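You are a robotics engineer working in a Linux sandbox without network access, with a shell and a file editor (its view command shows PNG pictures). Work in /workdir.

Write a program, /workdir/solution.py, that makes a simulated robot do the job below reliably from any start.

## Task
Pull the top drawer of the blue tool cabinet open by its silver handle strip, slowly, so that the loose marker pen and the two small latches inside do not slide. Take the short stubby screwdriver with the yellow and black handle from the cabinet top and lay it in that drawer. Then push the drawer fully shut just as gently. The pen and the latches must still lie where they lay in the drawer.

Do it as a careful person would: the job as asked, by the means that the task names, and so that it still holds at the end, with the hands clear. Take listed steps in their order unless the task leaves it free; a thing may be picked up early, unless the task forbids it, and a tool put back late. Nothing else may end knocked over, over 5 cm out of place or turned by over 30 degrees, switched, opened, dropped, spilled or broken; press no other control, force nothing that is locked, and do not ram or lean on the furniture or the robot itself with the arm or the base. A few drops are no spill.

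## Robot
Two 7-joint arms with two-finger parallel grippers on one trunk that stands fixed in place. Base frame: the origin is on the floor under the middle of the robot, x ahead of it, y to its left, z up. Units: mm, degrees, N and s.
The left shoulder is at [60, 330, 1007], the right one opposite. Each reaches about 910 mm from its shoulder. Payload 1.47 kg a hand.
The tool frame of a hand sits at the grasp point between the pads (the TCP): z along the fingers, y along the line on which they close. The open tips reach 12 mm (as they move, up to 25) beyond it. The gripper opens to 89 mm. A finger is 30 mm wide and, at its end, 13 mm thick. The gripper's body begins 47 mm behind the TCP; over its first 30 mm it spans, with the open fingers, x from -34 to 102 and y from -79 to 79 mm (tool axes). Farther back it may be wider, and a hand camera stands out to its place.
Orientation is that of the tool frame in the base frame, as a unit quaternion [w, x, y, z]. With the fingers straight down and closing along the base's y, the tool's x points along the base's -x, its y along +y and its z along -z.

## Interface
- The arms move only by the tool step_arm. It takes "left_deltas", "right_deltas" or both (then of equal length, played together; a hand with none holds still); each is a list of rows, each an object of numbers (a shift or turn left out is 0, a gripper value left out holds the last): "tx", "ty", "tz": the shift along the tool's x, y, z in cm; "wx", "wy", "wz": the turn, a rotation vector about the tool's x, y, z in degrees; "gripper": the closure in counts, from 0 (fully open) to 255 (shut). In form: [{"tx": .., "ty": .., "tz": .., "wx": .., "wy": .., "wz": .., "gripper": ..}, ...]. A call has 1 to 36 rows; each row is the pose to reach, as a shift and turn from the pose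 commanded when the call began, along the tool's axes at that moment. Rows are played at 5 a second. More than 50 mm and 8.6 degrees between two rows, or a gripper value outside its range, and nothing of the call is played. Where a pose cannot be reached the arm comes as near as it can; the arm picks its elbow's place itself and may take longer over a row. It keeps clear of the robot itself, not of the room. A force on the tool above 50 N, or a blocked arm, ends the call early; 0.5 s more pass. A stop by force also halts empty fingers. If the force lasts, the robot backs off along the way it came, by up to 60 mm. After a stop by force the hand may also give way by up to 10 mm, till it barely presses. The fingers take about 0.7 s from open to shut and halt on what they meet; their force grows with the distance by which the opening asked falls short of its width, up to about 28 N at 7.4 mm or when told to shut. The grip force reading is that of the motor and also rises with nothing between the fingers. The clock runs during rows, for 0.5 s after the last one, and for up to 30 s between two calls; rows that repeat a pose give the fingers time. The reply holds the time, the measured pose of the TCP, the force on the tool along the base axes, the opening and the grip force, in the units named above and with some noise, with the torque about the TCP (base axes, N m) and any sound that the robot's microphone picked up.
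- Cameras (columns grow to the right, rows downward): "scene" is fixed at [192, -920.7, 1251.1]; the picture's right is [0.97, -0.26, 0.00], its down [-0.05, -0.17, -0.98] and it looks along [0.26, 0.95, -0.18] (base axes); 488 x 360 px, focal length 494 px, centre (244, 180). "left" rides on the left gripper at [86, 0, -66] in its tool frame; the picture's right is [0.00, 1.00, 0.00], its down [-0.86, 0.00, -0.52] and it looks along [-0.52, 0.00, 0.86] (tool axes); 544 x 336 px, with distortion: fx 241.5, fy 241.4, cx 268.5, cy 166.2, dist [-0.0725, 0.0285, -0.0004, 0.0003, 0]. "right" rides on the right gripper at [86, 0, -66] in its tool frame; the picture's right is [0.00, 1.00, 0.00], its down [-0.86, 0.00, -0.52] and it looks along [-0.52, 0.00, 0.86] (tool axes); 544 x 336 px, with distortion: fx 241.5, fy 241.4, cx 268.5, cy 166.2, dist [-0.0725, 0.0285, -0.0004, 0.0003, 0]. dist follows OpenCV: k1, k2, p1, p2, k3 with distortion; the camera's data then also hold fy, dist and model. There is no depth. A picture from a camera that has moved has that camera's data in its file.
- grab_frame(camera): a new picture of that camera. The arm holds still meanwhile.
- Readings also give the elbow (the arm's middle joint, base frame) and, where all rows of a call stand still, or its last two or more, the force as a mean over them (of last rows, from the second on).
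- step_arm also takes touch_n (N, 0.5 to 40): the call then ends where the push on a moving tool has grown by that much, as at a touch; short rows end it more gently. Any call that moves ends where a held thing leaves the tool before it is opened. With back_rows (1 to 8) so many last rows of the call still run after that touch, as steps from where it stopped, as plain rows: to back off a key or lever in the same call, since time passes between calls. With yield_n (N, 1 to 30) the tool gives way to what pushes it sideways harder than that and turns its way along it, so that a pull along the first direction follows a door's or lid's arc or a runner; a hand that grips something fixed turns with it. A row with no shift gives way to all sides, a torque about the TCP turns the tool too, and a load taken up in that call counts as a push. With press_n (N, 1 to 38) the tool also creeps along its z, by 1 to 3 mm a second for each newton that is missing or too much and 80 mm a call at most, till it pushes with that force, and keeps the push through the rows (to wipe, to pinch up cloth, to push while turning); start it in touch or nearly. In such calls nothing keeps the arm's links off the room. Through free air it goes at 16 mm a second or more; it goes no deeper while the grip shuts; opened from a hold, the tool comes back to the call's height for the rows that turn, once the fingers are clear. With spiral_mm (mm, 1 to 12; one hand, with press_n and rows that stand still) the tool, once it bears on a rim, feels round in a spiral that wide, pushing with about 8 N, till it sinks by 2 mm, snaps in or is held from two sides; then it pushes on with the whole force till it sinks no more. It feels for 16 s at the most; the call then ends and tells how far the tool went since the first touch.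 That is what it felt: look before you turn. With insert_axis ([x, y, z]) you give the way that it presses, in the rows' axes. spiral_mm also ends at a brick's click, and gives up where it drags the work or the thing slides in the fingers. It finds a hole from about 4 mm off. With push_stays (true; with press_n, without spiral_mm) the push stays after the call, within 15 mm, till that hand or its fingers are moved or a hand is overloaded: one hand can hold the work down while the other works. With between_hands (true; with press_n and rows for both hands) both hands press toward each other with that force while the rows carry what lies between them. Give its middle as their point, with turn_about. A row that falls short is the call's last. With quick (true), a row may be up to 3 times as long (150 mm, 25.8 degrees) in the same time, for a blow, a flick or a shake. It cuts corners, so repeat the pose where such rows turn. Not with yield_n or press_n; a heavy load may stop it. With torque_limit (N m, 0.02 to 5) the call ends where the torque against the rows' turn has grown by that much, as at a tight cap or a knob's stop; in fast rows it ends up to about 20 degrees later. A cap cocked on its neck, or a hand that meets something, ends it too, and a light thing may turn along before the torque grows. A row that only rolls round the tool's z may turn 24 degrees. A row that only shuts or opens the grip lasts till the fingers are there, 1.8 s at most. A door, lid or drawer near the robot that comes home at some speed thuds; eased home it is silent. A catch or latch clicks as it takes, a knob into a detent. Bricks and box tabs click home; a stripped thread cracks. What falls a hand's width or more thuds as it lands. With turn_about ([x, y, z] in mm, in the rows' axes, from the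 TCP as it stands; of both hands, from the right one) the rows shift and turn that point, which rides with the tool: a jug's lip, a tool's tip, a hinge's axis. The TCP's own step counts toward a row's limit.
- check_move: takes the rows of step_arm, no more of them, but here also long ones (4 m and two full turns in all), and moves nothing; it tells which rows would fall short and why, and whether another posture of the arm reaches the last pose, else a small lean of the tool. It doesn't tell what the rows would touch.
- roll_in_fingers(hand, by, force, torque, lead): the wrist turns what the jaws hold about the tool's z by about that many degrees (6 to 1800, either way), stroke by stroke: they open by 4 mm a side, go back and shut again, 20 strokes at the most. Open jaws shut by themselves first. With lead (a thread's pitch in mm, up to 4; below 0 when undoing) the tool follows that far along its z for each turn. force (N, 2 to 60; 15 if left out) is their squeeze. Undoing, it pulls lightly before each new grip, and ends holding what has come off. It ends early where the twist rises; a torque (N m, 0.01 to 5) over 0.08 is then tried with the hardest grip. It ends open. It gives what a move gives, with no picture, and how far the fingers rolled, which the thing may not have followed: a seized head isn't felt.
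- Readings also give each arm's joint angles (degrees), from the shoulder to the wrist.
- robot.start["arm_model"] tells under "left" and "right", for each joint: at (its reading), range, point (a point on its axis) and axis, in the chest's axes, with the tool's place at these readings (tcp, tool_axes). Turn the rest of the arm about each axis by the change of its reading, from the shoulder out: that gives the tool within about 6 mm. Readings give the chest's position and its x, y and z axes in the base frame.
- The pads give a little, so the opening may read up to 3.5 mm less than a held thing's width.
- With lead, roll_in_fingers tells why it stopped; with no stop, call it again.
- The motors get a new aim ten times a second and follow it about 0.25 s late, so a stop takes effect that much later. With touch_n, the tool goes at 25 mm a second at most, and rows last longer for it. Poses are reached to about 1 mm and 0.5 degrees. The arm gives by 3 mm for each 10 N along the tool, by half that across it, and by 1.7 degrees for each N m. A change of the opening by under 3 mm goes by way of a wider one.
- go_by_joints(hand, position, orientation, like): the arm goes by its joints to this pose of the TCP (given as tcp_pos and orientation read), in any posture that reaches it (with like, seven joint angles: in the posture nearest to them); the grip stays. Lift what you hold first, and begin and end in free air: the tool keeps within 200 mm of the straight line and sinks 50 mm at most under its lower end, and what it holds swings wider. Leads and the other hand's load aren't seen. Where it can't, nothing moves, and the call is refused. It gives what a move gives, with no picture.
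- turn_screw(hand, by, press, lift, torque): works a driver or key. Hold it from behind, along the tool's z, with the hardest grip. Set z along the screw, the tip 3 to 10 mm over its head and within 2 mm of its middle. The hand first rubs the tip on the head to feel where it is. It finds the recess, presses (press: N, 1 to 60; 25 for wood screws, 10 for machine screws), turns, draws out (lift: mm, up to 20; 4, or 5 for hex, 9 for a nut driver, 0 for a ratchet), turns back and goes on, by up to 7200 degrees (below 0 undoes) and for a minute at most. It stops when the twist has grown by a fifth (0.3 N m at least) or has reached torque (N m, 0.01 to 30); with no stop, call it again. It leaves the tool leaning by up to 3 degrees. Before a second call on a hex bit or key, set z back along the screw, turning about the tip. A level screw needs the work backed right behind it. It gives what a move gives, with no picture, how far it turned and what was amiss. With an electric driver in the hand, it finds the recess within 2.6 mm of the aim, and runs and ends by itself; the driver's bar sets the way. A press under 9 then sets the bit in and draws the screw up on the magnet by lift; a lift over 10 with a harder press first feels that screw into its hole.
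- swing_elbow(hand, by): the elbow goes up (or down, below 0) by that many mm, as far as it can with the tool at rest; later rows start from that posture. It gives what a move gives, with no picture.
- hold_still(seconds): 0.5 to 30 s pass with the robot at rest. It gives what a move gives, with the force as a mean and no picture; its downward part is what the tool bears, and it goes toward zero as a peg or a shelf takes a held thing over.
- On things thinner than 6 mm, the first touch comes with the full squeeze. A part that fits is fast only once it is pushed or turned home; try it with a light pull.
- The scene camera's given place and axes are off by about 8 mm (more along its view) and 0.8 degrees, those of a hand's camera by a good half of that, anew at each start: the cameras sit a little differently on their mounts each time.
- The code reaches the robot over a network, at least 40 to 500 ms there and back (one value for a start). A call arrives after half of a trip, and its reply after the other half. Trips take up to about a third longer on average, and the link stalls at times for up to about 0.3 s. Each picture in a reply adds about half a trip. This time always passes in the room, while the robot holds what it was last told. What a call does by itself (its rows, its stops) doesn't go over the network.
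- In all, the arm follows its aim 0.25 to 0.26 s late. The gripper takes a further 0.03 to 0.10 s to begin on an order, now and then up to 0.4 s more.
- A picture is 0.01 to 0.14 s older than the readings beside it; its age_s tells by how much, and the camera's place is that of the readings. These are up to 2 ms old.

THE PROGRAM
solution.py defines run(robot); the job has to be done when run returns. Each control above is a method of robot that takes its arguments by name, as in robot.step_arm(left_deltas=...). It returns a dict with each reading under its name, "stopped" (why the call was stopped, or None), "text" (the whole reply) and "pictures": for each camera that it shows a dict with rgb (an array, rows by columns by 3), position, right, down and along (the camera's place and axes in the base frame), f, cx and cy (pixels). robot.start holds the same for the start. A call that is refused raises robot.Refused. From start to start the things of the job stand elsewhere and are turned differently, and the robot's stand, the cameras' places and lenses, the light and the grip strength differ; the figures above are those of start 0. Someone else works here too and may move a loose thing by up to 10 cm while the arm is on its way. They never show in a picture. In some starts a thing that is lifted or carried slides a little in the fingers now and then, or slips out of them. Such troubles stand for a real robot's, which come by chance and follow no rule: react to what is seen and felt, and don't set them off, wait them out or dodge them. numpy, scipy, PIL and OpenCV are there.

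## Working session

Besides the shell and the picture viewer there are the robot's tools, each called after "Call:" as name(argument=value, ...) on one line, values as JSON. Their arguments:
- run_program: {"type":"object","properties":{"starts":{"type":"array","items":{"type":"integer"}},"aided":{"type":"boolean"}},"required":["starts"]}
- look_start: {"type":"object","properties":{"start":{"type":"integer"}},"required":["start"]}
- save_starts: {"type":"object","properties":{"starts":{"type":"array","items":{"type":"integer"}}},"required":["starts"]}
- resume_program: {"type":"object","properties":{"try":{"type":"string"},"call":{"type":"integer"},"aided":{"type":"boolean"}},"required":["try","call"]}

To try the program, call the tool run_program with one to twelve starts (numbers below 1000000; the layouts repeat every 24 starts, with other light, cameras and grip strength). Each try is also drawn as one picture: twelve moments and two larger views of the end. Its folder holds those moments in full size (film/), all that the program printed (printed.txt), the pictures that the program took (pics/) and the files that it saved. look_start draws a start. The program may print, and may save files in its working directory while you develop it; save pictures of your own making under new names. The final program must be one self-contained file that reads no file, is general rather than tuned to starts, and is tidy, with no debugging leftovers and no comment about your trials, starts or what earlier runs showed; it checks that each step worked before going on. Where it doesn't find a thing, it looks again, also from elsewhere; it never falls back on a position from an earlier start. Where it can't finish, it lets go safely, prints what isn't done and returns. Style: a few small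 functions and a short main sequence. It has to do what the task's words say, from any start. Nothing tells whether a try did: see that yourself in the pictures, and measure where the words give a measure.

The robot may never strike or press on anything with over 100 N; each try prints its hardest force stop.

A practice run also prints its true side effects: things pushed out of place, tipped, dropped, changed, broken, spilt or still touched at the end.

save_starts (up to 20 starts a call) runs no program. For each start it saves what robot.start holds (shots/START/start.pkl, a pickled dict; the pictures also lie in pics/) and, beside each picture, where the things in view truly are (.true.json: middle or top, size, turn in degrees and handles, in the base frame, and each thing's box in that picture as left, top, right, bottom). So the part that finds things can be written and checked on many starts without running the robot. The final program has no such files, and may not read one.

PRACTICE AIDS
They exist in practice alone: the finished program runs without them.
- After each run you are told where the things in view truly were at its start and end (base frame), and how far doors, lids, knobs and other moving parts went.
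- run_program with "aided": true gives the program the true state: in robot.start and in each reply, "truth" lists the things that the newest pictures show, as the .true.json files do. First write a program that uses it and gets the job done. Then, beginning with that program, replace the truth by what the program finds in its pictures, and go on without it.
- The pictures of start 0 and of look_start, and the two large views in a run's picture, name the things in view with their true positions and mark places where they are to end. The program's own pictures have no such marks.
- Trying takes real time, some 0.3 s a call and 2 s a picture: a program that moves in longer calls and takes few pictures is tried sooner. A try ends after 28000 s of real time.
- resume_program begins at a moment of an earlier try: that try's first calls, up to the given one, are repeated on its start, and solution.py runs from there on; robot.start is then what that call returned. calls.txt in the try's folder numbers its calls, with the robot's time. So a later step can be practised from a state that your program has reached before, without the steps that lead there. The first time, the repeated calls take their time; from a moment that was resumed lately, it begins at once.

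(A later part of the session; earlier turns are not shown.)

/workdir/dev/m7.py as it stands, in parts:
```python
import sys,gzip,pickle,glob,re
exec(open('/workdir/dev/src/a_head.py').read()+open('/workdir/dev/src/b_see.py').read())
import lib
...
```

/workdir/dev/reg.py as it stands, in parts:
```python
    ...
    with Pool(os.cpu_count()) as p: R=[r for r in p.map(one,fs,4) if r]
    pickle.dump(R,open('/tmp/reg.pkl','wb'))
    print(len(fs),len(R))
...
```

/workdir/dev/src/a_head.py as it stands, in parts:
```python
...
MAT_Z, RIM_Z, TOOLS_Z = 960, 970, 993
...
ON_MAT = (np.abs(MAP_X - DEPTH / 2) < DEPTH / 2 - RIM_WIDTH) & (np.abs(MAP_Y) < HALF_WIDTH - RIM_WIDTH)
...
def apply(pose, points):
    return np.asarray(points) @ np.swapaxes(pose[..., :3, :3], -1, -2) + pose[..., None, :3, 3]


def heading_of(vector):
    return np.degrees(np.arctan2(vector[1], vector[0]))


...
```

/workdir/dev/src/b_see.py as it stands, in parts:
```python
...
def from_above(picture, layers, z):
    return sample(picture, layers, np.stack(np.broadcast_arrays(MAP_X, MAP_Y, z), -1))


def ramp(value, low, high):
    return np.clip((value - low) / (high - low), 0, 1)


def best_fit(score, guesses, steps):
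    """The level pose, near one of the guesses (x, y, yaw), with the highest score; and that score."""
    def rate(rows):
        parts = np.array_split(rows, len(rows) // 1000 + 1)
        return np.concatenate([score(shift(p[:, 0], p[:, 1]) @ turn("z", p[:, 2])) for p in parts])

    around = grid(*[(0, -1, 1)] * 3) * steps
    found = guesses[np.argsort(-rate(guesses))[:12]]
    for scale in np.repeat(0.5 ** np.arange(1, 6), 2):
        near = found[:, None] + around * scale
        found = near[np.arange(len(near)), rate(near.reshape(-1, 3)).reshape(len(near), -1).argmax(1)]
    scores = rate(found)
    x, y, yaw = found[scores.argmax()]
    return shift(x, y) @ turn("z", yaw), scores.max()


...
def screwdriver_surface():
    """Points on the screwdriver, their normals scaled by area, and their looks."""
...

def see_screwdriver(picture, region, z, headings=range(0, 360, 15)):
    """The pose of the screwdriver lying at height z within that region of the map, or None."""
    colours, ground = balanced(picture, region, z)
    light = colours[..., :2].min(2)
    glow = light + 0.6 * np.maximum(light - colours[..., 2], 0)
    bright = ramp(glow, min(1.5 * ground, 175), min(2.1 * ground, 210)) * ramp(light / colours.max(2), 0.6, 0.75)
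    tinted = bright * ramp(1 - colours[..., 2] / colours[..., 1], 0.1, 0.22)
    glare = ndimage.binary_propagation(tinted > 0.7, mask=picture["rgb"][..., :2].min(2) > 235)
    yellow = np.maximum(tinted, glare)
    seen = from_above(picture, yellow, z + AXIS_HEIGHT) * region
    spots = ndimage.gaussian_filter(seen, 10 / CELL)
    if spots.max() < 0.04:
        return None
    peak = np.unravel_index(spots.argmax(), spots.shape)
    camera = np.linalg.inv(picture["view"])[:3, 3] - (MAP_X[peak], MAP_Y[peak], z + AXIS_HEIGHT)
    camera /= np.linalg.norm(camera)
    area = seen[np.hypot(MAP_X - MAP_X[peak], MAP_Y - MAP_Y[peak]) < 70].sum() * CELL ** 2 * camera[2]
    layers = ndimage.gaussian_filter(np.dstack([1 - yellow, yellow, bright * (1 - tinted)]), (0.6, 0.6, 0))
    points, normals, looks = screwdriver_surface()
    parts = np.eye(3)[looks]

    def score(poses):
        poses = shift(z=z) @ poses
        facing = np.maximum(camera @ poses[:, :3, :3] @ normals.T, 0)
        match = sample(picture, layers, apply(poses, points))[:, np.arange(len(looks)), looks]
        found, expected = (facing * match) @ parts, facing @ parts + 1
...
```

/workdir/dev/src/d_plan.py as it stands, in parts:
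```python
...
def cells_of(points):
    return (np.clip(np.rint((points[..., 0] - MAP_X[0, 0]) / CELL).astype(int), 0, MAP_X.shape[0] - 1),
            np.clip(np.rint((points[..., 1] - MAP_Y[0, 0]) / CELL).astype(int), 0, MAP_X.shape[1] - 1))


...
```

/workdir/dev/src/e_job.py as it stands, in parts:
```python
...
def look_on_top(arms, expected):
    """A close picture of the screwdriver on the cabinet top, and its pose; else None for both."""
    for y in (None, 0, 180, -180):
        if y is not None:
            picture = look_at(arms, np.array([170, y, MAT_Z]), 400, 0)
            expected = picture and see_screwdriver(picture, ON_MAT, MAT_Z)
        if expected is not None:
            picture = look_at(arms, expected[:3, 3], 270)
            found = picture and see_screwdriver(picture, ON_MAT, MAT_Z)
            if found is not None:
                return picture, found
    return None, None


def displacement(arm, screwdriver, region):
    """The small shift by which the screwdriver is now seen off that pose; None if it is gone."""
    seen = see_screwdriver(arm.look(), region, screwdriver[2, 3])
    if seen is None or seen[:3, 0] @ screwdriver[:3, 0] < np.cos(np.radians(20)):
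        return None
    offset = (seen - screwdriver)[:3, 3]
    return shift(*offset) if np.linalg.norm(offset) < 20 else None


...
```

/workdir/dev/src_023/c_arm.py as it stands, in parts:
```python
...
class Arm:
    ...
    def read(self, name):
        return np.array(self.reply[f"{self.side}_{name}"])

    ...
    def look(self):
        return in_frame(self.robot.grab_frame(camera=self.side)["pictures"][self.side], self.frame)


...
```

View /tmp/m.png

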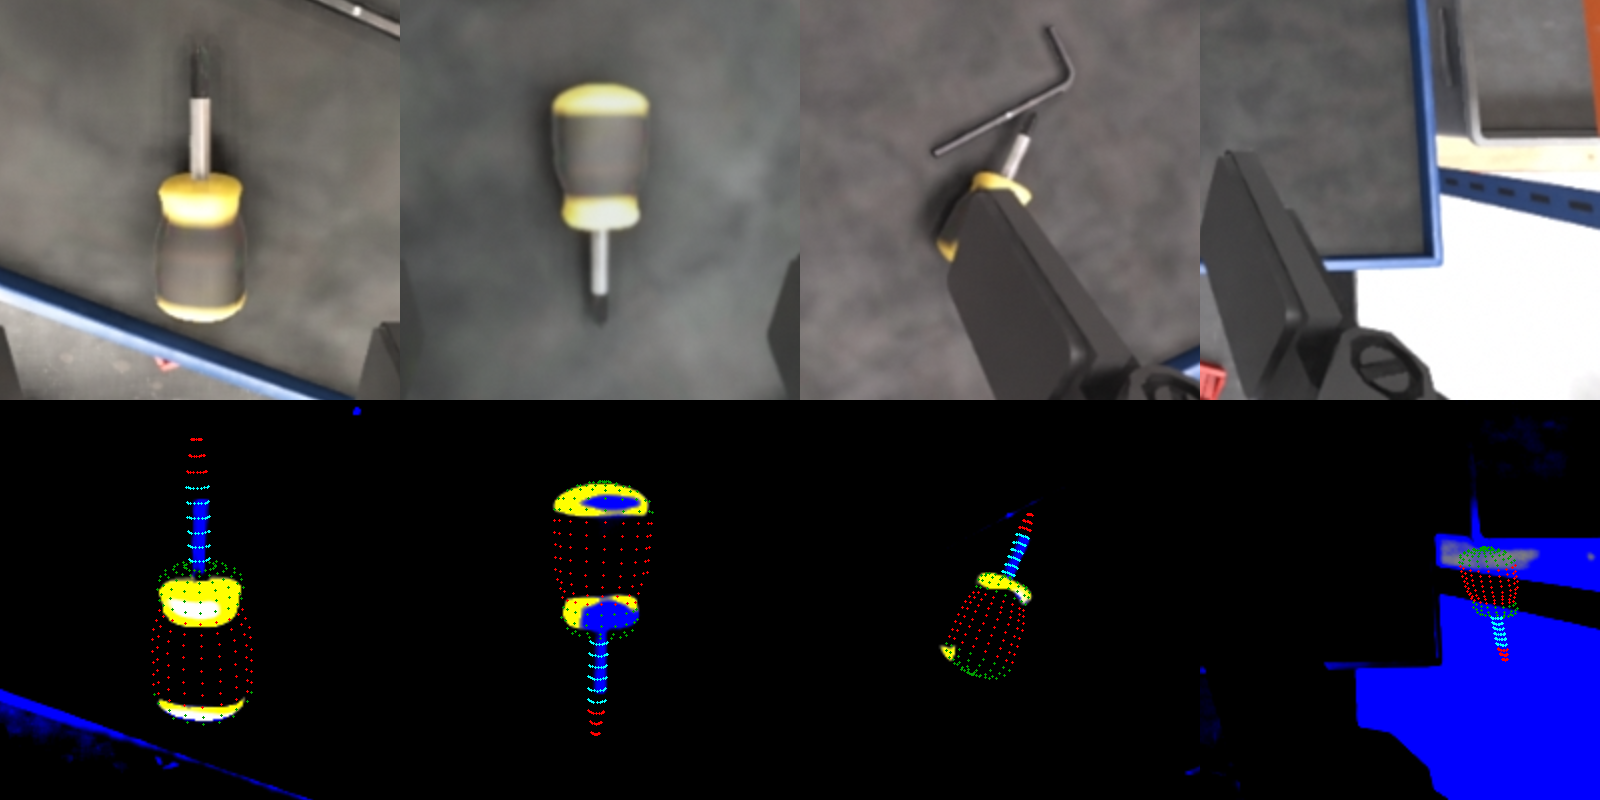

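```bash
cd /workdir; cat > /tmp/gl.py <<'E'
import sys,gzip,pickle,glob,os
from multiprocessing import Pool
import numpy as np
R=pickle.load(open('/tmp/reg.pkl','rb'))
fs=[r[0] for r in R if 0<r[1][1][1]<0.745]
fs+= [r[0] for r in R if r[1][1][1]>=0.745][::14]
def load(t):
    g={}
    exec(open(f'/workdir/dev/src/a_head.py').read()+open(f'/workdir/dev/src/b_see.py').read().replace('> 235',f'> {t}'),g)
    bf=g['best_fit']
    def wrap(*a):
        r=bf(*a); g['_last']=r; return r
    g['best_fit']=wrap; g['cv2'].setNumThreads(1)
    return g
G=[load(t) for t in (235,220,205)]
def one(f):
    name,args,res=pickle.load(gzip.open(f)); out=[]
    for g in G:
        g['see_screwdriver'](*args[:3]); out.append(g['_last'])
    return f,out
with Pool(2) as p: O=p.map(one,fs)
for f,o in O:
    q=[round(x[1],2) for x in o]; h=[round(np.degrees(np.arctan2(x[0][1,0],x[0][0,0]))) for x in o]
    if max(q)-min(q)>0.015 or max(h)-min(h)>6: print(f[14:-24],q,h,[round(np.linalg.norm((x[0]-o[0][0])[:2,3]),1) for x in o[1:]])
print(len(O))
E
OMP_NUM_THREADS=1 python3 /tmp/gl.py | sed 's/np.float64//g'
```

```text
012_start3/call_0 [(0.61), (0.74), (0.75)] [144, 142, 142] [(4.1), (4.7)]
012_start3/call_0 [(0.69), (0.73), (0.72)] [140, 142, 142] [(0.6), (0.6)]
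013_start6/call_0 [(0.73), (0.91), (0.89)] [110, 109, 109] [(1.9), (1.9)]
013_start6/call_0 [(0.69), (0.75), (0.75)] [109, 109, 109] [(0.4), (0.4)]
013_start7/call_1 [(0.72), (0.77), (0.77)] [-161, -161, -161] [(1.6), (1.6)]
013_start7/call_1 [(0.74), (0.75), (0.76)] [-163, -163, -163] [(0.2), (0.4)]
013_start9/call_0 [(0.69), (0.76), (0.76)] [10, 10, 10] [(0.4), (0.4)]
014_start21/call_0 [(0.72), (0.78), (0.77)] [-154, -154, -154] [(0.4), (0.6)]
014_start24/call_0 [(0.69), (0.69), (0.88)] [-105, -105, -105] [(0.0), (1.1)]
014_start47/call_0 [(0.74), (0.89), (0.85)] [82, 82, 82] [(2.9), (2.9)]
017_start57/call_0 [(0.69), (0.68), (0.67)] [4, 3, 4] [(0.8), (0.6)]
018_start8/call_0 [(0.64), (0.65), (0.63)] [-52, -51, -52] [(0.5), (0.6)]
019_start57/call_0 [(0.69), (0.69), (0.67)] [15, 15, 5] [(0.0), (6.2)]
024_start64/call_0 [(0.65), (0.68), (0.67)] [-155, -154, 29] [(0.4), (2.3)]
024_start64/call_1 [(0.71), (0.71), (0.8)] [27, 27, 27] [(0.6), (0.2)]
024_start64/call_1 [(0.65), (0.68), (0.68)] [-153, -152, -152] [(0.2), (0.2)]
024_start64/call_1 [(0.7), (0.78), (0.81)] [27, 27, 27] [(1.4), (0.0)]
024_start64/call_1 [(0.67), (0.68), (0.67)] [-158, -155, 26] [(2.0), (1.9)]
024_start64/call_1 [(0.69), (0.75), (0.8)] [27, 27, 27] [(0.5), (0.4)]
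024_start64/call_2 [(0.63), (0.67), (0.68)] [-159, -154, -154] [(1.1), (1.0)]
024_start64/call_2 [(0.7), (0.7), (0.81)] [27, 27, 27] [(0.0), (0.4)]
024_start64/call_2 [(0.65), (0.68), (0.68)] [-159, -151, -151] [(0.5), (0.5)]
024_start64/call_2 [(0.73), (0.73), (0.81)] [27, 27, 27] [(0.0), (0.2)]
024_start64/call_3 [(0.65), (0.68), (0.69)] [-153, -153, -152] [(0.0), (0.4)]
024_start64/call_3 [(0.69), (0.78), (0.79)] [27, 27, 27] [(0.6), (3.0)]
024_start64/call_4 [(0.64), (0.67), (0.68)] [-155, -152, -152] [(1.0), (0.8)]
012_start23/call_0 [(0.9), (0.91), (0.88)] [83, 82, 83] [(0.3), (0.2)]
012_start8/call_1 [(0.88), (0.87), (0.86)] [-60, -60, -60] [(0.2), (0.2)]
013_start17/call_0 [(0.86), (0.86), (0.83)] [76, 76, 76] [(0.0), (0.1)]
014_start20/call_0 [(0.86), (0.85), (0.84)] [-102, -102, -102] [(0.0), (0.0)]
014_start24/call_0 [(0.75), (0.84), (0.87)] [-104, -104, -104] [(0.4), (0.2)]
016_start38/call_0 [(0.91), (0.9), (0.89)] [-102, -102, -102] [(0.5), (0.7)]
017_start53/call_0 [(0.86), (0.86), (0.84)] [-75, -75, -75] [(0.2), (0.5)]
018_start54/call_0 [(0.79), (0.87), (0.86)] [109, 109, 109] [(0.3), (1.3)]
019_start8/call_0 [(0.79), (0.82), (0.8)] [-80, -80, -80] [(0.6), (0.6)]
020_start2/call_0 [(0.85), (0.84), (0.83)] [80, 80, 80] [(0.2), (0.0)]
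020_start54/call_1 [(0.84), (0.9), (0.88)] [91, 90, 90] [(1.1), (1.2)]
024_start65/call_0 [(0.88), (0.88), (0.85)] [74, 74, 74] [(0.0), (0.0)]
024_start67/call_0 [(0.78), (0.81), (0.81)] [-44, -43, -45] [(0.2), (0.3)]
86
```

```bash
cd /workdir; python3 - <<'E'
p='/workdir/dev/src/b_see.py'
s=open(p).read()
s=s.replace('''mask=picture["rgb"][..., :2].min(2) > 235)''','''mask=picture["rgb"][..., :2].min(2) > np.clip(2 * ground, 205, 235))''')
s=s.replace('''    glare = ndimage.binary_propagation(tinted > 0.7, mask=picture["rgb"][..., :2].min(2) > np.clip(2 * ground, 205, 235))
    yellow = np.maximum(tinted, glare)
''','''    glare = picture["rgb"][..., :2].min(2) > np.clip(2 * ground, 205, 235)
    yellow = np.maximum(tinted, ndimage.binary_propagation(tinted > 0.7, mask=glare))
''')
open(p,'w').write(s)
p='/workdir/dev/src/e_job.py'
s=open(p).read()
s=s.replace('''    seen = see_screwdriver(arm.look(), region, screwdriver[2, 3])
''','''    headings = heading_of(screwdriver[:3, 0]) + np.arange(-45, 46, 15)
    seen = see_screwdriver(arm.look(), region, screwdriver[2, 3], headings)
''')
s=s.replace('''            found = picture and see_screwdriver(picture, ON_MAT, MAT_Z)
            if found is not None:
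''','''            found = picture and see_screwdriver(picture, ON_MAT, MAT_Z)
            if found is not None and ON_MAT[cells_of(found[:3, 3])]:
''')
open(p,'w').write(s)
E
time python3 dev/reg.py 010
```

```text
619 619
pos 512 old [0.57 0.62 0.73 0.84 0.89 0.94] new [0.63 0.68 0.76 0.84 0.89 0.97]
neg 5 old [0.   0.04 0.18 0.46 0.48 0.5 ] new [0.45 0.45 0.45 0.47 0.94 1.19]
DIFF 012_start14/call_14_see_screwdriver.pkl.gz 0 1.19 381 852
MOVE 012_start2/call_07_see_screwdriver.pkl.gz 0.75 0.75 126 960 3.6 5
MOVE 012_start2/call_15_see_screwdriver.pkl.gz 0.78 0.8 126 960 3.4 0
MOVE 013_start16/call_06_see_screwdriver.pkl.gz 0.65 0.69 156 960 4.1 172
MOVE 014_start47/call_07_see_screwdriver.pkl.gz 0.72 0.85 141 960 2.9 1
MOVE 017_start57/call_07_see_screwdriver.pkl.gz 0.64 0.67 111 960 7.4 13
MOVE 018_start18/call_19_see_screwdriver.pkl.gz 0.74 0.75 131 960 5.0 7
MOVE 018_start36/call_21_see_screwdriver.pkl.gz 0.76 0.78 131 960 2.8 3
MOVE 018_start8/call_09_see_screwdriver.pkl.gz 0.58 0.63 270 960 3.5 5
MOVE 019_start57/call_07_see_screwdriver.pkl.gz 0.65 0.67 107 960 7.8 13
MOVE 020_start1/call_19_see_screwdriver.pkl.gz 0.79 0.83 92 960 5.0 8
MOVE 020_start54/call_19_see_screwdriver.pkl.gz 0.79 0.82 128 960 4.8 7
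MOVE 024_start64/call_06_see_screwdriver.pkl.gz 0.59 0.67 154 960.0 2.2 177
MOVE 024_start64/call_18_see_screwdriver.pkl.gz 0.62 0.67 154 960.0 2.0 180
MOVE 024_start64/call_39_see_screwdriver.pkl.gz 0.69 0.79 271 960 2.7 1
MOVE 024_start68/call_06_see_screwdriver.pkl.gz 0.81 0.85 183 960.0 3.2 1
MOVE 024_start68/call_14_see_screwdriver.pkl.gz 0.77 0.82 134 852.0 2.9 0
MOVE 024_start70/call_07_see_screwdriver.pkl.gz 0.71 0.71 122 960.0 2.7 5
MOVE 024_start70/call_10_see_screwdriver.pkl.gz 0.65 0.65 401 960 0.0 0
real	4m57.838s
user	8m33.572s
sys	1m9.807s
```

```bash
cd /workdir; cat > /tmp/ov2.py <<'E'
import sys,gzip,pickle,glob
src=open('/workdir/dev/src/a_head.py').read()+open('/workdir/dev/src/b_see.py').read()
src=src.replace("    seen = from_above(picture, yellow","    globals()['_lay']=np.dstack([yellow,yellow,bright*(1-tinted)]); print('ground',ground)\n    seen = from_above(picture, yellow")
exec(src)
def project(picture,pts):
    l=apply(picture['view'],pts); x,y=l[...,0]/l[...,2],l[...,1]/l[...,2]
    k1,k2,p1,p2,k3=picture['dist']; r=x*x+y*y; g=1+r*(k1+r*(k2+r*k3))
    return picture['cx']+picture['f']*x*g, picture['cy']+picture['fy']*y*g
tiles=[]
for f in sys.argv[1:]:
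    name,a,res=pickle.load(gzip.open(f'/workdir/runs/{f}_see_screwdriver.pkl.gz')); picture=a[0]
    res=see_screwdriver(*a)
    lay=np.uint8(255*_lay); im=picture['rgb'].copy()
    if res is not None:
        p,n,lk=screwdriver_surface(); P=apply(res,p); cam=np.linalg.inv(picture['view'])[:3,3]
        N=n@res[:3,:3].T; vis=((cam-P)*N).sum(1)>0
        c,r=project(picture,P)
        for a,b,k,v in zip(c,r,lk,vis):
            if v: cv2.circle(lay,(int(a),int(b)),0,[(255,0,0),(0,160,0),(0,255,255)][k],-1)
    tiles.append(np.vstack([im,lay]))
cv2.imwrite('/tmp/m.png',np.hstack(tiles)[...,::-1])
E
python3 /tmp/ov2.py 012_start14/call_14 017_start57/call_07 020_start1/call_19
```

```text
ground 69.95182
ground 104.08236
ground 81.16846
```

View /tmp/m.png

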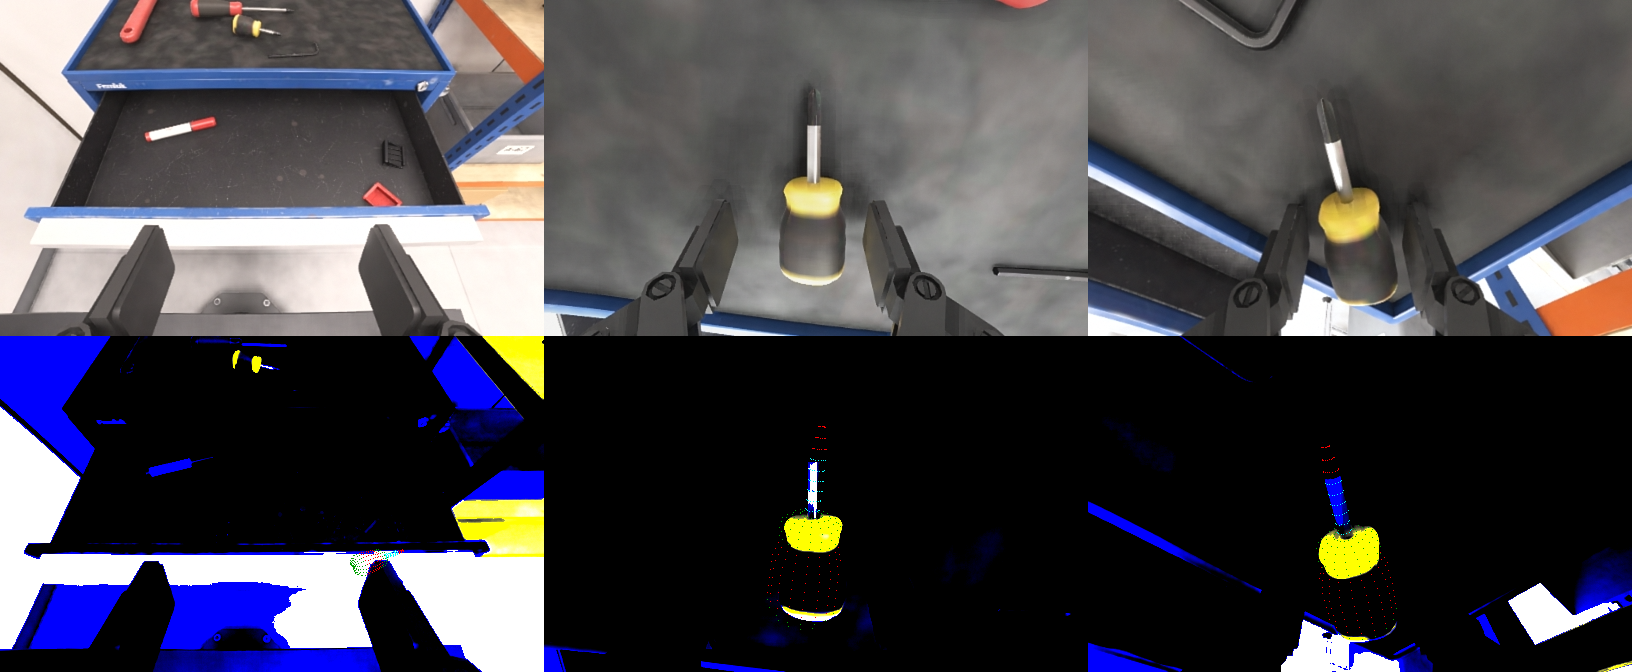

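```bash
cd /workdir; sed -i 's/ndimage.binary_propagation(tinted > 0.7, mask=glare))/ndimage.binary_dilation(tinted > 0.7, iterations=10, mask=glare))/' dev/src/b_see.py; grep -n "mask=glare" dev/src/b_see.py; time python3 dev/reg.py 010
```

```text
105:    yellow = np.maximum(tinted, ndimage.binary_dilation(tinted > 0.7, iterations=10, mask=glare))
619 619
pos 512 old [0.57 0.62 0.73 0.84 0.89 0.94] new [0.64 0.68 0.77 0.85 0.9  0.95]
neg 4 old [0.45 0.45 0.45 0.46 0.49 0.5 ] new [0.45 0.45 0.45 0.46 0.52 0.55]
MOVE 012_start2/call_15_see_screwdriver.pkl.gz 0.78 0.8 126 960 3.4 0
MOVE 013_start0/call_06_see_screwdriver.pkl.gz 0.8 0.78 179 960 3.0 1
MOVE 013_start0/call_10_see_screwdriver.pkl.gz 0.78 0.77 187 960 3.1 1
MOVE 013_start0/call_11_see_screwdriver.pkl.gz 0.75 0.74 138 960 4.1 7
MOVE 013_start16/call_06_see_screwdriver.pkl.gz 0.65 0.69 156 960 4.1 172
MOVE 014_start19/call_13_see_screwdriver.pkl.gz 0.83 0.79 270 960 2.6 1
MOVE 017_start53/call_07_see_screwdriver.pkl.gz 0.87 0.83 144 960 2.5 0
MOVE 017_start57/call_07_see_screwdriver.pkl.gz 0.64 0.68 111 960 7.4 13
MOVE 018_start18/call_19_see_screwdriver.pkl.gz 0.74 0.79 131 960 5.0 7
MOVE 018_start36/call_21_see_screwdriver.pkl.gz 0.76 0.8 131 960 2.8 3
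MOVE 018_start8/call_09_see_screwdriver.pkl.gz 0.58 0.64 270 960 3.1 4
MOVE 019_start57/call_07_see_screwdriver.pkl.gz 0.65 0.69 107 960 7.8 13
MOVE 020_start1/call_19_see_screwdriver.pkl.gz 0.79 0.83 92 960 5.1 8
MOVE 020_start19/call_13_see_screwdriver.pkl.gz 0.84 0.79 141 960 3.5 1
MOVE 020_start54/call_19_see_screwdriver.pkl.gz 0.79 0.85 128 960 4.6 6
MOVE 024_start64/call_06_see_screwdriver.pkl.gz 0.59 0.67 154 960.0 2.2 177
MOVE 024_start64/call_18_see_screwdriver.pkl.gz 0.62 0.67 154 960.0 2.0 180
MOVE 024_start64/call_39_see_screwdriver.pkl.gz 0.69 0.79 271 960 2.7 1
MOVE 024_start66/call_07_see_screwdriver.pkl.gz 0.85 0.82 140 960.0 3.4 0
MOVE 024_start68/call_06_see_screwdriver.pkl.gz 0.81 0.87 183 960.0 3.2 1
MOVE 024_start68/call_14_see_screwdriver.pkl.gz 0.77 0.84 134 852.0 2.9 0
MOVE 024_start70/call_06_see_screwdriver.pkl.gz 0.8 0.7 178 960.0 6.2 4
MOVE 024_start70/call_10_see_screwdriver.pkl.gz 0.65 0.65 401 960 0.0 0
real	5m19.319s
user	9m11.920s
sys	1m16.616s
```

```bash
cd /workdir; python3 /tmp/ov2.py 024_start70/call_06 013_start0/call_11 020_start19/call_13
```

```text
ground 98.44141
ground 131.8571
ground 125.742516
```

View /tmp/m.png

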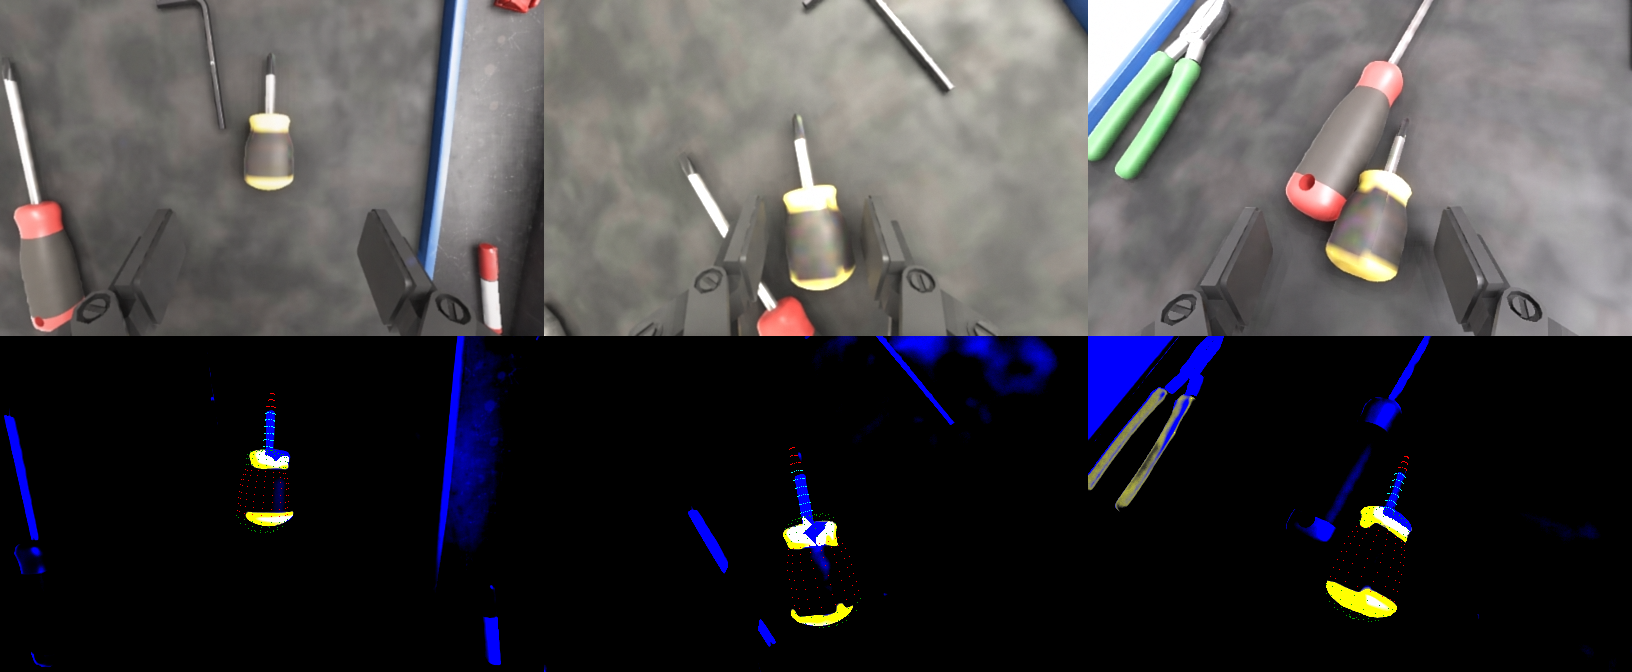

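```bash
cd /workdir; sed -i 's/iterations=10, mask=glare/iterations=24, mask=glare/; s/ramp(1 - colours\[..., 2\] \/ colours\[..., 1\], 0.1, 0.22)/ramp(1 - colours[..., 2] \/ light, 0.1, 0.22)/' dev/src/b_see.py; sed -n 95,108p dev/src/b_see.py; time python3 dev/reg.py 010; python3 - <<'E'
import pickle
R=pickle.load(open('/tmp/reg.pkl','rb'))
for f,((po,a),(pn,b)),h,z in R:
    if 0<b<0.68: print(f[14:],round(a,2),round(b,2),int(h),z,pn[:2,3].round())
E
```

```text
def see_screwdriver(picture, region, z, headings=range(0, 360, 15)):
    """The pose of the screwdriver lying at height z within that region of the map, or None."""
    colours, ground = balanced(picture, region, z)
    light = colours[..., :2].min(2)
    glow = light + 0.6 * np.maximum(light - colours[..., 2], 0)
    bright = ramp(glow, min(1.5 * ground, 175), min(2.1 * ground, 210)) * ramp(light / colours.max(2), 0.6, 0.75)
    tinted = bright * ramp(1 - colours[..., 2] / light, 0.1, 0.22)
    glare = picture["rgb"][..., :2].min(2) > np.clip(2 * ground, 205, 235)
    yellow = np.maximum(tinted, ndimage.binary_dilation(tinted > 0.7, iterations=24, mask=glare))
    seen = from_above(picture, yellow, z + AXIS_HEIGHT) * region
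    spots = ndimage.gaussian_filter(seen, 10 / CELL)
    if spots.max() < 0.04:
619 619
pos 512 old [0.57 0.62 0.73 0.84 0.89 0.94] new [0.62 0.68 0.78 0.85 0.9  0.97]
neg 4 old [0.45 0.45 0.45 0.46 0.49 0.5 ] new [0.   0.   0.   0.   0.38 0.55]
MOVE 012_start2/call_15_see_screwdriver.pkl.gz 0.78 0.8 126 960 3.4 0
MOVE 013_start16/call_06_see_screwdriver.pkl.gz 0.65 0.69 156 960 4.1 172
MOVE 013_start7/call_15_see_screwdriver.pkl.gz 0.7 0.78 183 960 2.5 1
MOVE 014_start47/call_07_see_screwdriver.pkl.gz 0.72 0.89 141 960 2.9 1
MOVE 017_start57/call_07_see_screwdriver.pkl.gz 0.64 0.68 111 960 7.4 13
MOVE 018_start18/call_19_see_screwdriver.pkl.gz 0.74 0.78 131 960 4.9 7
MOVE 018_start36/call_21_see_screwdriver.pkl.gz 0.76 0.79 131 960 2.8 3
MOVE 018_start8/call_09_see_screwdriver.pkl.gz 0.58 0.63 270 960 3.5 5
MOVE 019_start57/call_07_see_screwdriver.pkl.gz 0.65 0.69 107 960 7.8 13
MOVE 020_start1/call_19_see_screwdriver.pkl.gz 0.79 0.83 92 960 5.0 8
MOVE 020_start19/call_13_see_screwdriver.pkl.gz 0.84 0.85 141 960 2.8 2
MOVE 020_start54/call_19_see_screwdriver.pkl.gz 0.79 0.84 128 960 4.6 6
MOVE 024_start64/call_18_see_screwdriver.pkl.gz 0.62 0.67 154 960.0 2.0 180
MOVE 024_start64/call_39_see_screwdriver.pkl.gz 0.69 0.79 271 960 2.7 1
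MOVE 024_start68/call_06_see_screwdriver.pkl.gz 0.81 0.86 183 960.0 3.2 1
MOVE 024_start68/call_14_see_screwdriver.pkl.gz 0.77 0.83 134 852.0 2.9 0
MOVE 024_start70/call_07_see_screwdriver.pkl.gz 0.71 0.73 122 960.0 2.7 5
MOVE 024_start70/call_10_see_screwdriver.pkl.gz 0.65 0.62 401 960 0.1 0
017_start57/call_07_see_screwdriver.pkl.gz 0.64 0.68 111 960 [103.  77.]
018_start36/call_15_see_screwdriver.pkl.gz 0.5 0.55 271 960 [189.  12.]
018_start8/call_09_see_screwdriver.pkl.gz 0.58 0.63 270 960 [137. -22.]
024_start64/call_10_see_screwdriver.pkl.gz 0.61 0.68 155 960.0 [ 64. -54.]
024_start64/call_18_see_screwdriver.pkl.gz 0.62 0.67 154 960.0 [ 63. -54.]
024_start64/call_26_see_screwdriver.pkl.gz 0.59 0.68 153 960.0 [ 64. -53.]
024_start64/call_42_see_screwdriver.pkl.gz 0.58 0.68 154 960.0 [ 64. -53.]
024_start65/call_11_see_screwdriver.pkl.gz 0.58 0.67 93 852.0 [-96.  80.]
024_start70/call_10_see_screwdriver.pkl.gz 0.65 0.62 401 960 [  73. -361.]
real	5m53.759s
user	10m12.479s
sys	1m21.915s
```

```bash
cd /workdir; cat > /tmp/fl.py <<'E'
import sys,gzip,pickle,glob,os
from multiprocessing import Pool
import numpy as np
R=pickle.load(open('/tmp/reg.pkl','rb'))
sel=[r for r in R if 0.6<r[1][1][1]<0.775 and 'start70/call_10' not in r[0]]+[r for r in R if r[1][1][1]>=0.775][::16]
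def load(rep):
    g={}
    s=open(f'/workdir/dev/src/b_see.py').read()
    for a,b in rep: assert a in s; s=s.replace(a,b)
    exec(open(f'/workdir/dev/src/a_head.py').read()+s,g)
    bf=g['best_fit']
    def wrap(*a):
        r=bf(*a); g['_last']=r; return r
    g['best_fit']=wrap; g['cv2'].setNumThreads(1)
    return g
G=[load([]),load([('bright * (1 - tinted)]','ramp(light, min(1.2 * ground, 175), min(1.6 * ground, 210)) * (1 - tinted)]')])]
def one(r):
    f=r[0]; name,args,res=pickle.load(gzip.open(f)); out=[]
    p=r[1][1][0]; h=np.degrees(np.arctan2(p[1,0],p[0,0]))
    if 'start64' in f or '013_start16/call_06' in f: h=28
    for g in G:
        q=[]
        for d in (0,180):
            g['see_screwdriver'](*args[:3],h+d+np.arange(-30,31,15)); q.append(g['_last'][1])
        out.append(q)
    return f,out,r[2]
with Pool(2) as p: O=p.map(one,sel)
M=np.array([[q[0]-q[1] for q in o[1]] for o in O])
print(np.percentile(M,[0,5,10,25,50],axis=0).round(2))
for f,o,h in O:
    if min(q[0]-q[1] for q in o)<0.09: print(f[14:-23],int(h),np.round(o,2).tolist())
E
OMP_NUM_THREADS=1 python3 /tmp/fl.py
```

```text
[[-0.02 -0.04]
 [-0.01  0.02]
 [-0.01  0.03]
 [ 0.05  0.07]
 [ 0.11  0.13]]
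012_start3/call_06 188 [[0.76, 0.68], [0.79, 0.68]]
013_start11/call_08 381 [[0.75, 0.65], [0.81, 0.73]]
013_start16/call_06 156 [[0.68, 0.69], [0.71, 0.7]]
013_start16/call_07 97 [[0.69, 0.65], [0.69, 0.65]]
013_start6/call_07 133 [[0.75, 0.67], [0.76, 0.67]]
013_start7/call_11 112 [[0.69, 0.66], [0.7, 0.66]]
013_start9/call_06 171 [[0.76, 0.73], [0.8, 0.73]]
013_start9/call_07 113 [[0.75, 0.67], [0.77, 0.75]]
017_start57/call_06 172 [[0.74, 0.71], [0.78, 0.71]]
017_start57/call_07 111 [[0.68, 0.67], [0.7, 0.74]]
018_start8/call_09 270 [[0.63, 0.55], [0.66, 0.55]]
019_start57/call_06 169 [[0.75, 0.71], [0.78, 0.71]]
019_start57/call_07 107 [[0.69, 0.66], [0.7, 0.73]]
024_start60/call_13 137 [[0.74, 0.67], [0.76, 0.67]]
024_start64/call_06 154 [[0.67, 0.68], [0.71, 0.68]]
024_start64/call_10 155 [[0.67, 0.68], [0.72, 0.69]]
024_start64/call_14 154 [[0.66, 0.68], [0.7, 0.68]]
024_start64/call_18 154 [[0.67, 0.68], [0.72, 0.68]]
024_start64/call_22 154 [[0.67, 0.68], [0.72, 0.68]]
024_start64/call_26 153 [[0.66, 0.68], [0.71, 0.68]]
024_start64/call_30 155 [[0.68, 0.69], [0.72, 0.69]]
024_start64/call_34 154 [[0.67, 0.68], [0.72, 0.68]]
024_start64/call_38 153 [[0.68, 0.69], [0.72, 0.68]]
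024_start64/call_42 154 [[0.67, 0.68], [0.72, 0.68]]
024_start65/call_10 151 [[0.75, 0.67], [0.77, 0.71]]
024_start67/call_11 137 [[0.72, 0.66], [0.74, 0.66]]
024_start68/call_10 180 [[0.71, 0.66], [0.71, 0.75]]
024_start71/call_10 186 [[0.74, 0.7], [0.79, 0.73]]
014_start21/call_08 381 [[0.8, 0.73], [0.82, 0.73]]
018_start36/call_21 131 [[0.79, 0.72], [0.79, 0.72]]
024_start60/call_12 182 [[0.82, 0.73], [0.85, 0.73]]
```

```bash
cd /workdir; for s in 68 69; do grep -n "truth\|INJECT\|plan_regrip\|> pick\|same_cont" runs/024_start$s/log.txt | cut -c1-330; echo; done; cat dev/pairs.py; cat dev/chk.py
```

```text
1:      truth [('inet drawer', [646.0, 0.0, 872.0], 0.0), ('screwdriver', [642.0, 46.0, 976.0], -102.0)]
31:22 stow_screwdriver/look_in_drawer/look_at/look grab_frame ['stopped', 'text', 'taken', 'truth', 'pictures']
32:      truth [('inet drawer', [406.0, 0.0, 872.0], 240.1), ('screwdriver', [642.0, 46.0, 976.0], -102.0), ('latch', [432.0, -137.0, 859.0], -146.0), ('latch', [564.0, -259.0, 859.0], -151.0), ('marker pen', [487.0, 68.0, 861.0], 73.0)]
36:24 bring_screwdriver/look_on_top/look_at/look grab_frame ['stopped', 'text', 'taken', 'truth', 'pictures']
37:      truth [('inet drawer', [406.0, 0.0, 872.0], 240.1), ('screwdriver', [642.0, 46.0, 976.0], -102.0), ('latch', [432.0, -137.0, 859.0], -146.0), ('marker pen', [487.0, 68.0, 861.0], 73.0)]
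41:26 bring_screwdriver/look_on_top/look_at/look grab_frame ['stopped', 'text', 'taken', 'truth', 'pictures']
42:      truth [('inet drawer', [406.0, 0.0, 872.0], 240.1), ('screwdriver', [642.0, 46.0, 976.0], -102.0), ('latch', [432.0, -137.0, 859.0], -146.0)]
50:29 pick/g/displacement/look grab_frame ['stopped', 'text', 'taken', 'truth', 'pictures']
51:      truth [('inet drawer', [406.0, 0.0, 872.0], 240.1), ('screwdriver', [642.0, 46.0, 976.0], -102.0)]
59:      truth [('inet drawer', [406.0, 0.0, 872.0], 240.1), ('screwdriver', [642.0, 46.0, 976.0], -102.0)]
64:   > pick True 1.3s
69:   INJECT at [-97.1 -52.2 967.4]
77:      truth [('inet drawer', [406.0, 0.0, 872.0], 240.1), ('screwdriver', [409.0, -159.0, 869.0], -131.0), ('latch', [468.0, -215.0, 859.0], -122.0), ('latch', [564.0, -259.0, 859.0], -151.0), ('marker pen', [487.0, 68.0, 861.0], 73.0)]
82:   > plan_regrip (left, [ 40.2  -0.5  -2.3  97.4  18.7  71.6 -82.6], <[ -89.8 -130.3  886.7] x[-44. -83.  34.] z[ -3. -37. -93.]>, 82) 5.3s
87:      truth [('inet drawer', [406.0, 0.0, 872.0], 240.1), ('screwdriver', [359.0, -220.0, 869.0], -97.0), ('latch', [468.0, -215.0, 859.0], -122.0), ('latch', [564.0, -259.0, 859.0], -151.0), ('marker pen', [487.0, 68.0, 861.0], 73.0)]
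92:   > pick False 0.7s
96:      truth [('inet drawer', [406.0, 0.0, 872.0], 240.1), ('screwdriver', [359.0, -220.0, 869.0], -97.0), ('latch', [468.0, -215.0, 859.0], -122.0), ('latch', [564.0, -259.0, 859.0], -151.0), ('marker pen', [487.0, 68.0, 861.0], 73.0)]
101:   > plan_regrip (right, [ 39.3  28.1   0.5  53.4 -11.8 127.6 141.7], <[-147.2 -187.5  887.3] x[-21. -84.  50.] z[-28. -43. -86.]>, 68) 5.8s
106:      truth [('inet drawer', [406.0, 0.0, 872.0], 240.1), ('screwdriver', [359.0, -220.0, 869.0], -97.0), ('latch', [468.0, -215.0, 859.0], -122.0), ('latch', [564.0, -259.0, 859.0], -151.0), ('marker pen', [487.0, 68.0, 861.0], 73.0)]
114:      truth [('inet drawer', [406.0, 0.0, 872.0], 240.1), ('screwdriver', [359.0, -220.0, 869.0], -97.0), ('latch', [468.0, -215.0, 859.0], -122.0), ('latch', [564.0, -259.0, 859.0], -151.0), ('marker pen', [487.0, 68.0, 861.0], 73.0)]
119:   > pick True 1.1s
129:      truth [('inet drawer', [406.0, 0.0, 872.0], 240.1), ('screwdriver', [358.0, -220.0, 869.0], -96.0), ('latch', [468.0, -215.0, 859.0], -122.0), ('latch', [564.0, -259.0, 859.0], -151.0), ('marker pen', [487.0, 68.0, 861.0], 73.0)]
135:   > same_contents False 0.3s

1:      truth [('inet drawer', [646.0, -50.0, 872.0], 0.0), ('screwdriver', [600.0, -2.0, 976.0], -154.0)]
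31:22 stow_screwdriver/look_in_drawer/look_at/look grab_frame ['stopped', 'text', 'taken', 'truth', 'pictures']
32:      truth [('inet drawer', [409.0, -50.0, 872.0], 237.2), ('screwdriver', [600.0, -2.0, 976.0], -154.0), ('latch', [395.0, -119.0, 859.0], -20.0), ('latch', [333.0, -278.0, 859.0], 175.0), ('marker pen', [378.0, 41.0, 861.0], -32.0)]
37:25 bring_screwdriver/look_on_top/look_at/look grab_frame ['stopped', 'text', 'taken', 'truth', 'pictures']
38:      truth [('inet drawer', [409.0, -50.0, 872.0], 237.2), ('screwdriver', [600.0, -2.0, 976.0], -154.0), ('latch', [395.0, -119.0, 859.0], -20.0), ('latch', [333.0, -278.0, 859.0], 175.0), ('marker pen', [378.0, 41.0, 861.0], -32.0)]
42:27 bring_screwdriver/look_on_top/look_at/look grab_frame ['stopped', 'text', 'taken', 'truth', 'pictures']
43:      truth [('inet drawer', [409.0, -50.0, 872.0], 237.2), ('screwdriver', [600.0, -2.0, 976.0], -154.0), ('latch', [395.0, -119.0, 859.0], -20.0), ('latch', [333.0, -278.0, 859.0], 175.0), ('marker pen', [378.0, 41.0, 861.0], -32.0)]
52:      truth [('inet drawer', [409.0, -50.0, 872.0], 237.2), ('screwdriver', [600.0, -2.0, 976.0], -154.0), ('latch', [395.0, -119.0, 859.0], -20.0), ('latch', [333.0, -278.0, 859.0], 175.0), ('marker pen', [378.0, 41.0, 861.0], -32.0)]
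60:      truth [('inet drawer', [409.0, -50.0, 872.0], 237.2), ('screwdriver', [600.0, -2.0, 976.0], -154.0), ('latch', [395.0, -119.0, 859.0], -20.0), ('latch', [333.0, -278.0, 859.0], 175.0), ('marker pen', [378.0, 41.0, 861.0], -32.0)]
65:   > pick True 1.1s
70:   INJECT at [ -95.7  204.1 1032. ]
78:      truth [('inet drawer', [409.0, -50.0, 872.0], 237.2), ('screwdriver', [358.0, 44.0, 874.0], -122.0), ('latch', [395.0, -119.0, 859.0], -20.0), ('latch', [333.0, -278.0, 859.0], 175.0), ('marker pen', [367.0, 16.0, 860.0], -17.0)]
83:   > plan_regrip (left, [   9.   -11.7   -6.2  107.6   27.    94.1 -109.4], <[-138.2  129.9  883.4] x[-32. -80.  50.] z[-19. -46. -87.]>, 82) 5.6s
88:      truth [('inet drawer', [409.0, -50.0, 872.0], 237.2), ('screwdriver', [358.0, 44.0, 874.0], -122.0), ('latch', [395.0, -119.0, 859.0], -20.0), ('latch', [333.0, -278.0, 859.0], 175.0), ('marker pen', [367.0, 16.0, 860.0], -17.0)]
96:      truth [('inet drawer', [409.0, -50.0, 872.0], 237.2), ('screwdriver', [358.0, 44.0, 874.0], -122.0), ('latch', [395.0, -119.0, 859.0], -20.0), ('latch', [333.0, -278.0, 859.0], 175.0), ('marker pen', [367.0, 16.0, 860.0], -17.0)]
101:   > pick True 1.3s
111:      truth [('inet drawer', [409.0, -50.0, 872.0], 237.2), ('screwdriver', [362.0, 43.0, 874.0], -119.0), ('latch', [395.0, -119.0, 859.0], -20.0), ('latch', [333.0, -278.0, 859.0], 175.0), ('marker pen', [371.0, 14.0, 860.0], -16.0)]
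117:   > same_contents False 0.2s

import sys,glob
from PIL import Image, ImageDraw
ds=sorted(sum([glob.glob('/workdir/runs/'+p) for p in sys.argv[1:]],[]))
n=2; w,h=340,150
W=Image.new('RGB',(n*(2*w+10),((len(ds)+n-1)//n)*(h+4)),(255,255,255))
for i,d in enumerate(ds):
    g=[f for f in sorted(glob.glob(d+'/pics/*.png')) if '/000_' not in f]
    for k,f in enumerate((g[0],g[-1])):
        im=Image.open(f).convert('RGB').crop((20,25,524,247)).resize((w,h)).point(lambda v:min(255,int(255*(v/255)**0.75)))
        ImageDraw.Draw(im).text((4,2),d.split('start')[-1]+(' before',' after')[k],fill=(255,255,0))
        W.paste(im,((i%n)*(2*w+10)+k*w,(i//n)*(h+4)))
W.save('/tmp/m.png')
import sys,glob,re,numpy as np
# moves of the contents between the truth lines of a log
for d in sorted(glob.glob('/workdir/runs/'+sys.argv[1])):
    rows=[eval(l.strip()[6:]) for l in open(d+'/log.txt') if l.strip().startswith('truth')]
    seen={}
    out=[]
    for r in rows:
        for n,c,y in r:
            if n in('latch','marker pen'): out.append((n[0],tuple(int(v) for v in c[:2]),y))
    u=[]
    for o in out:
        if o not in u: u.append(o)
    print(d.split('/')[-1],sorted(u))
```

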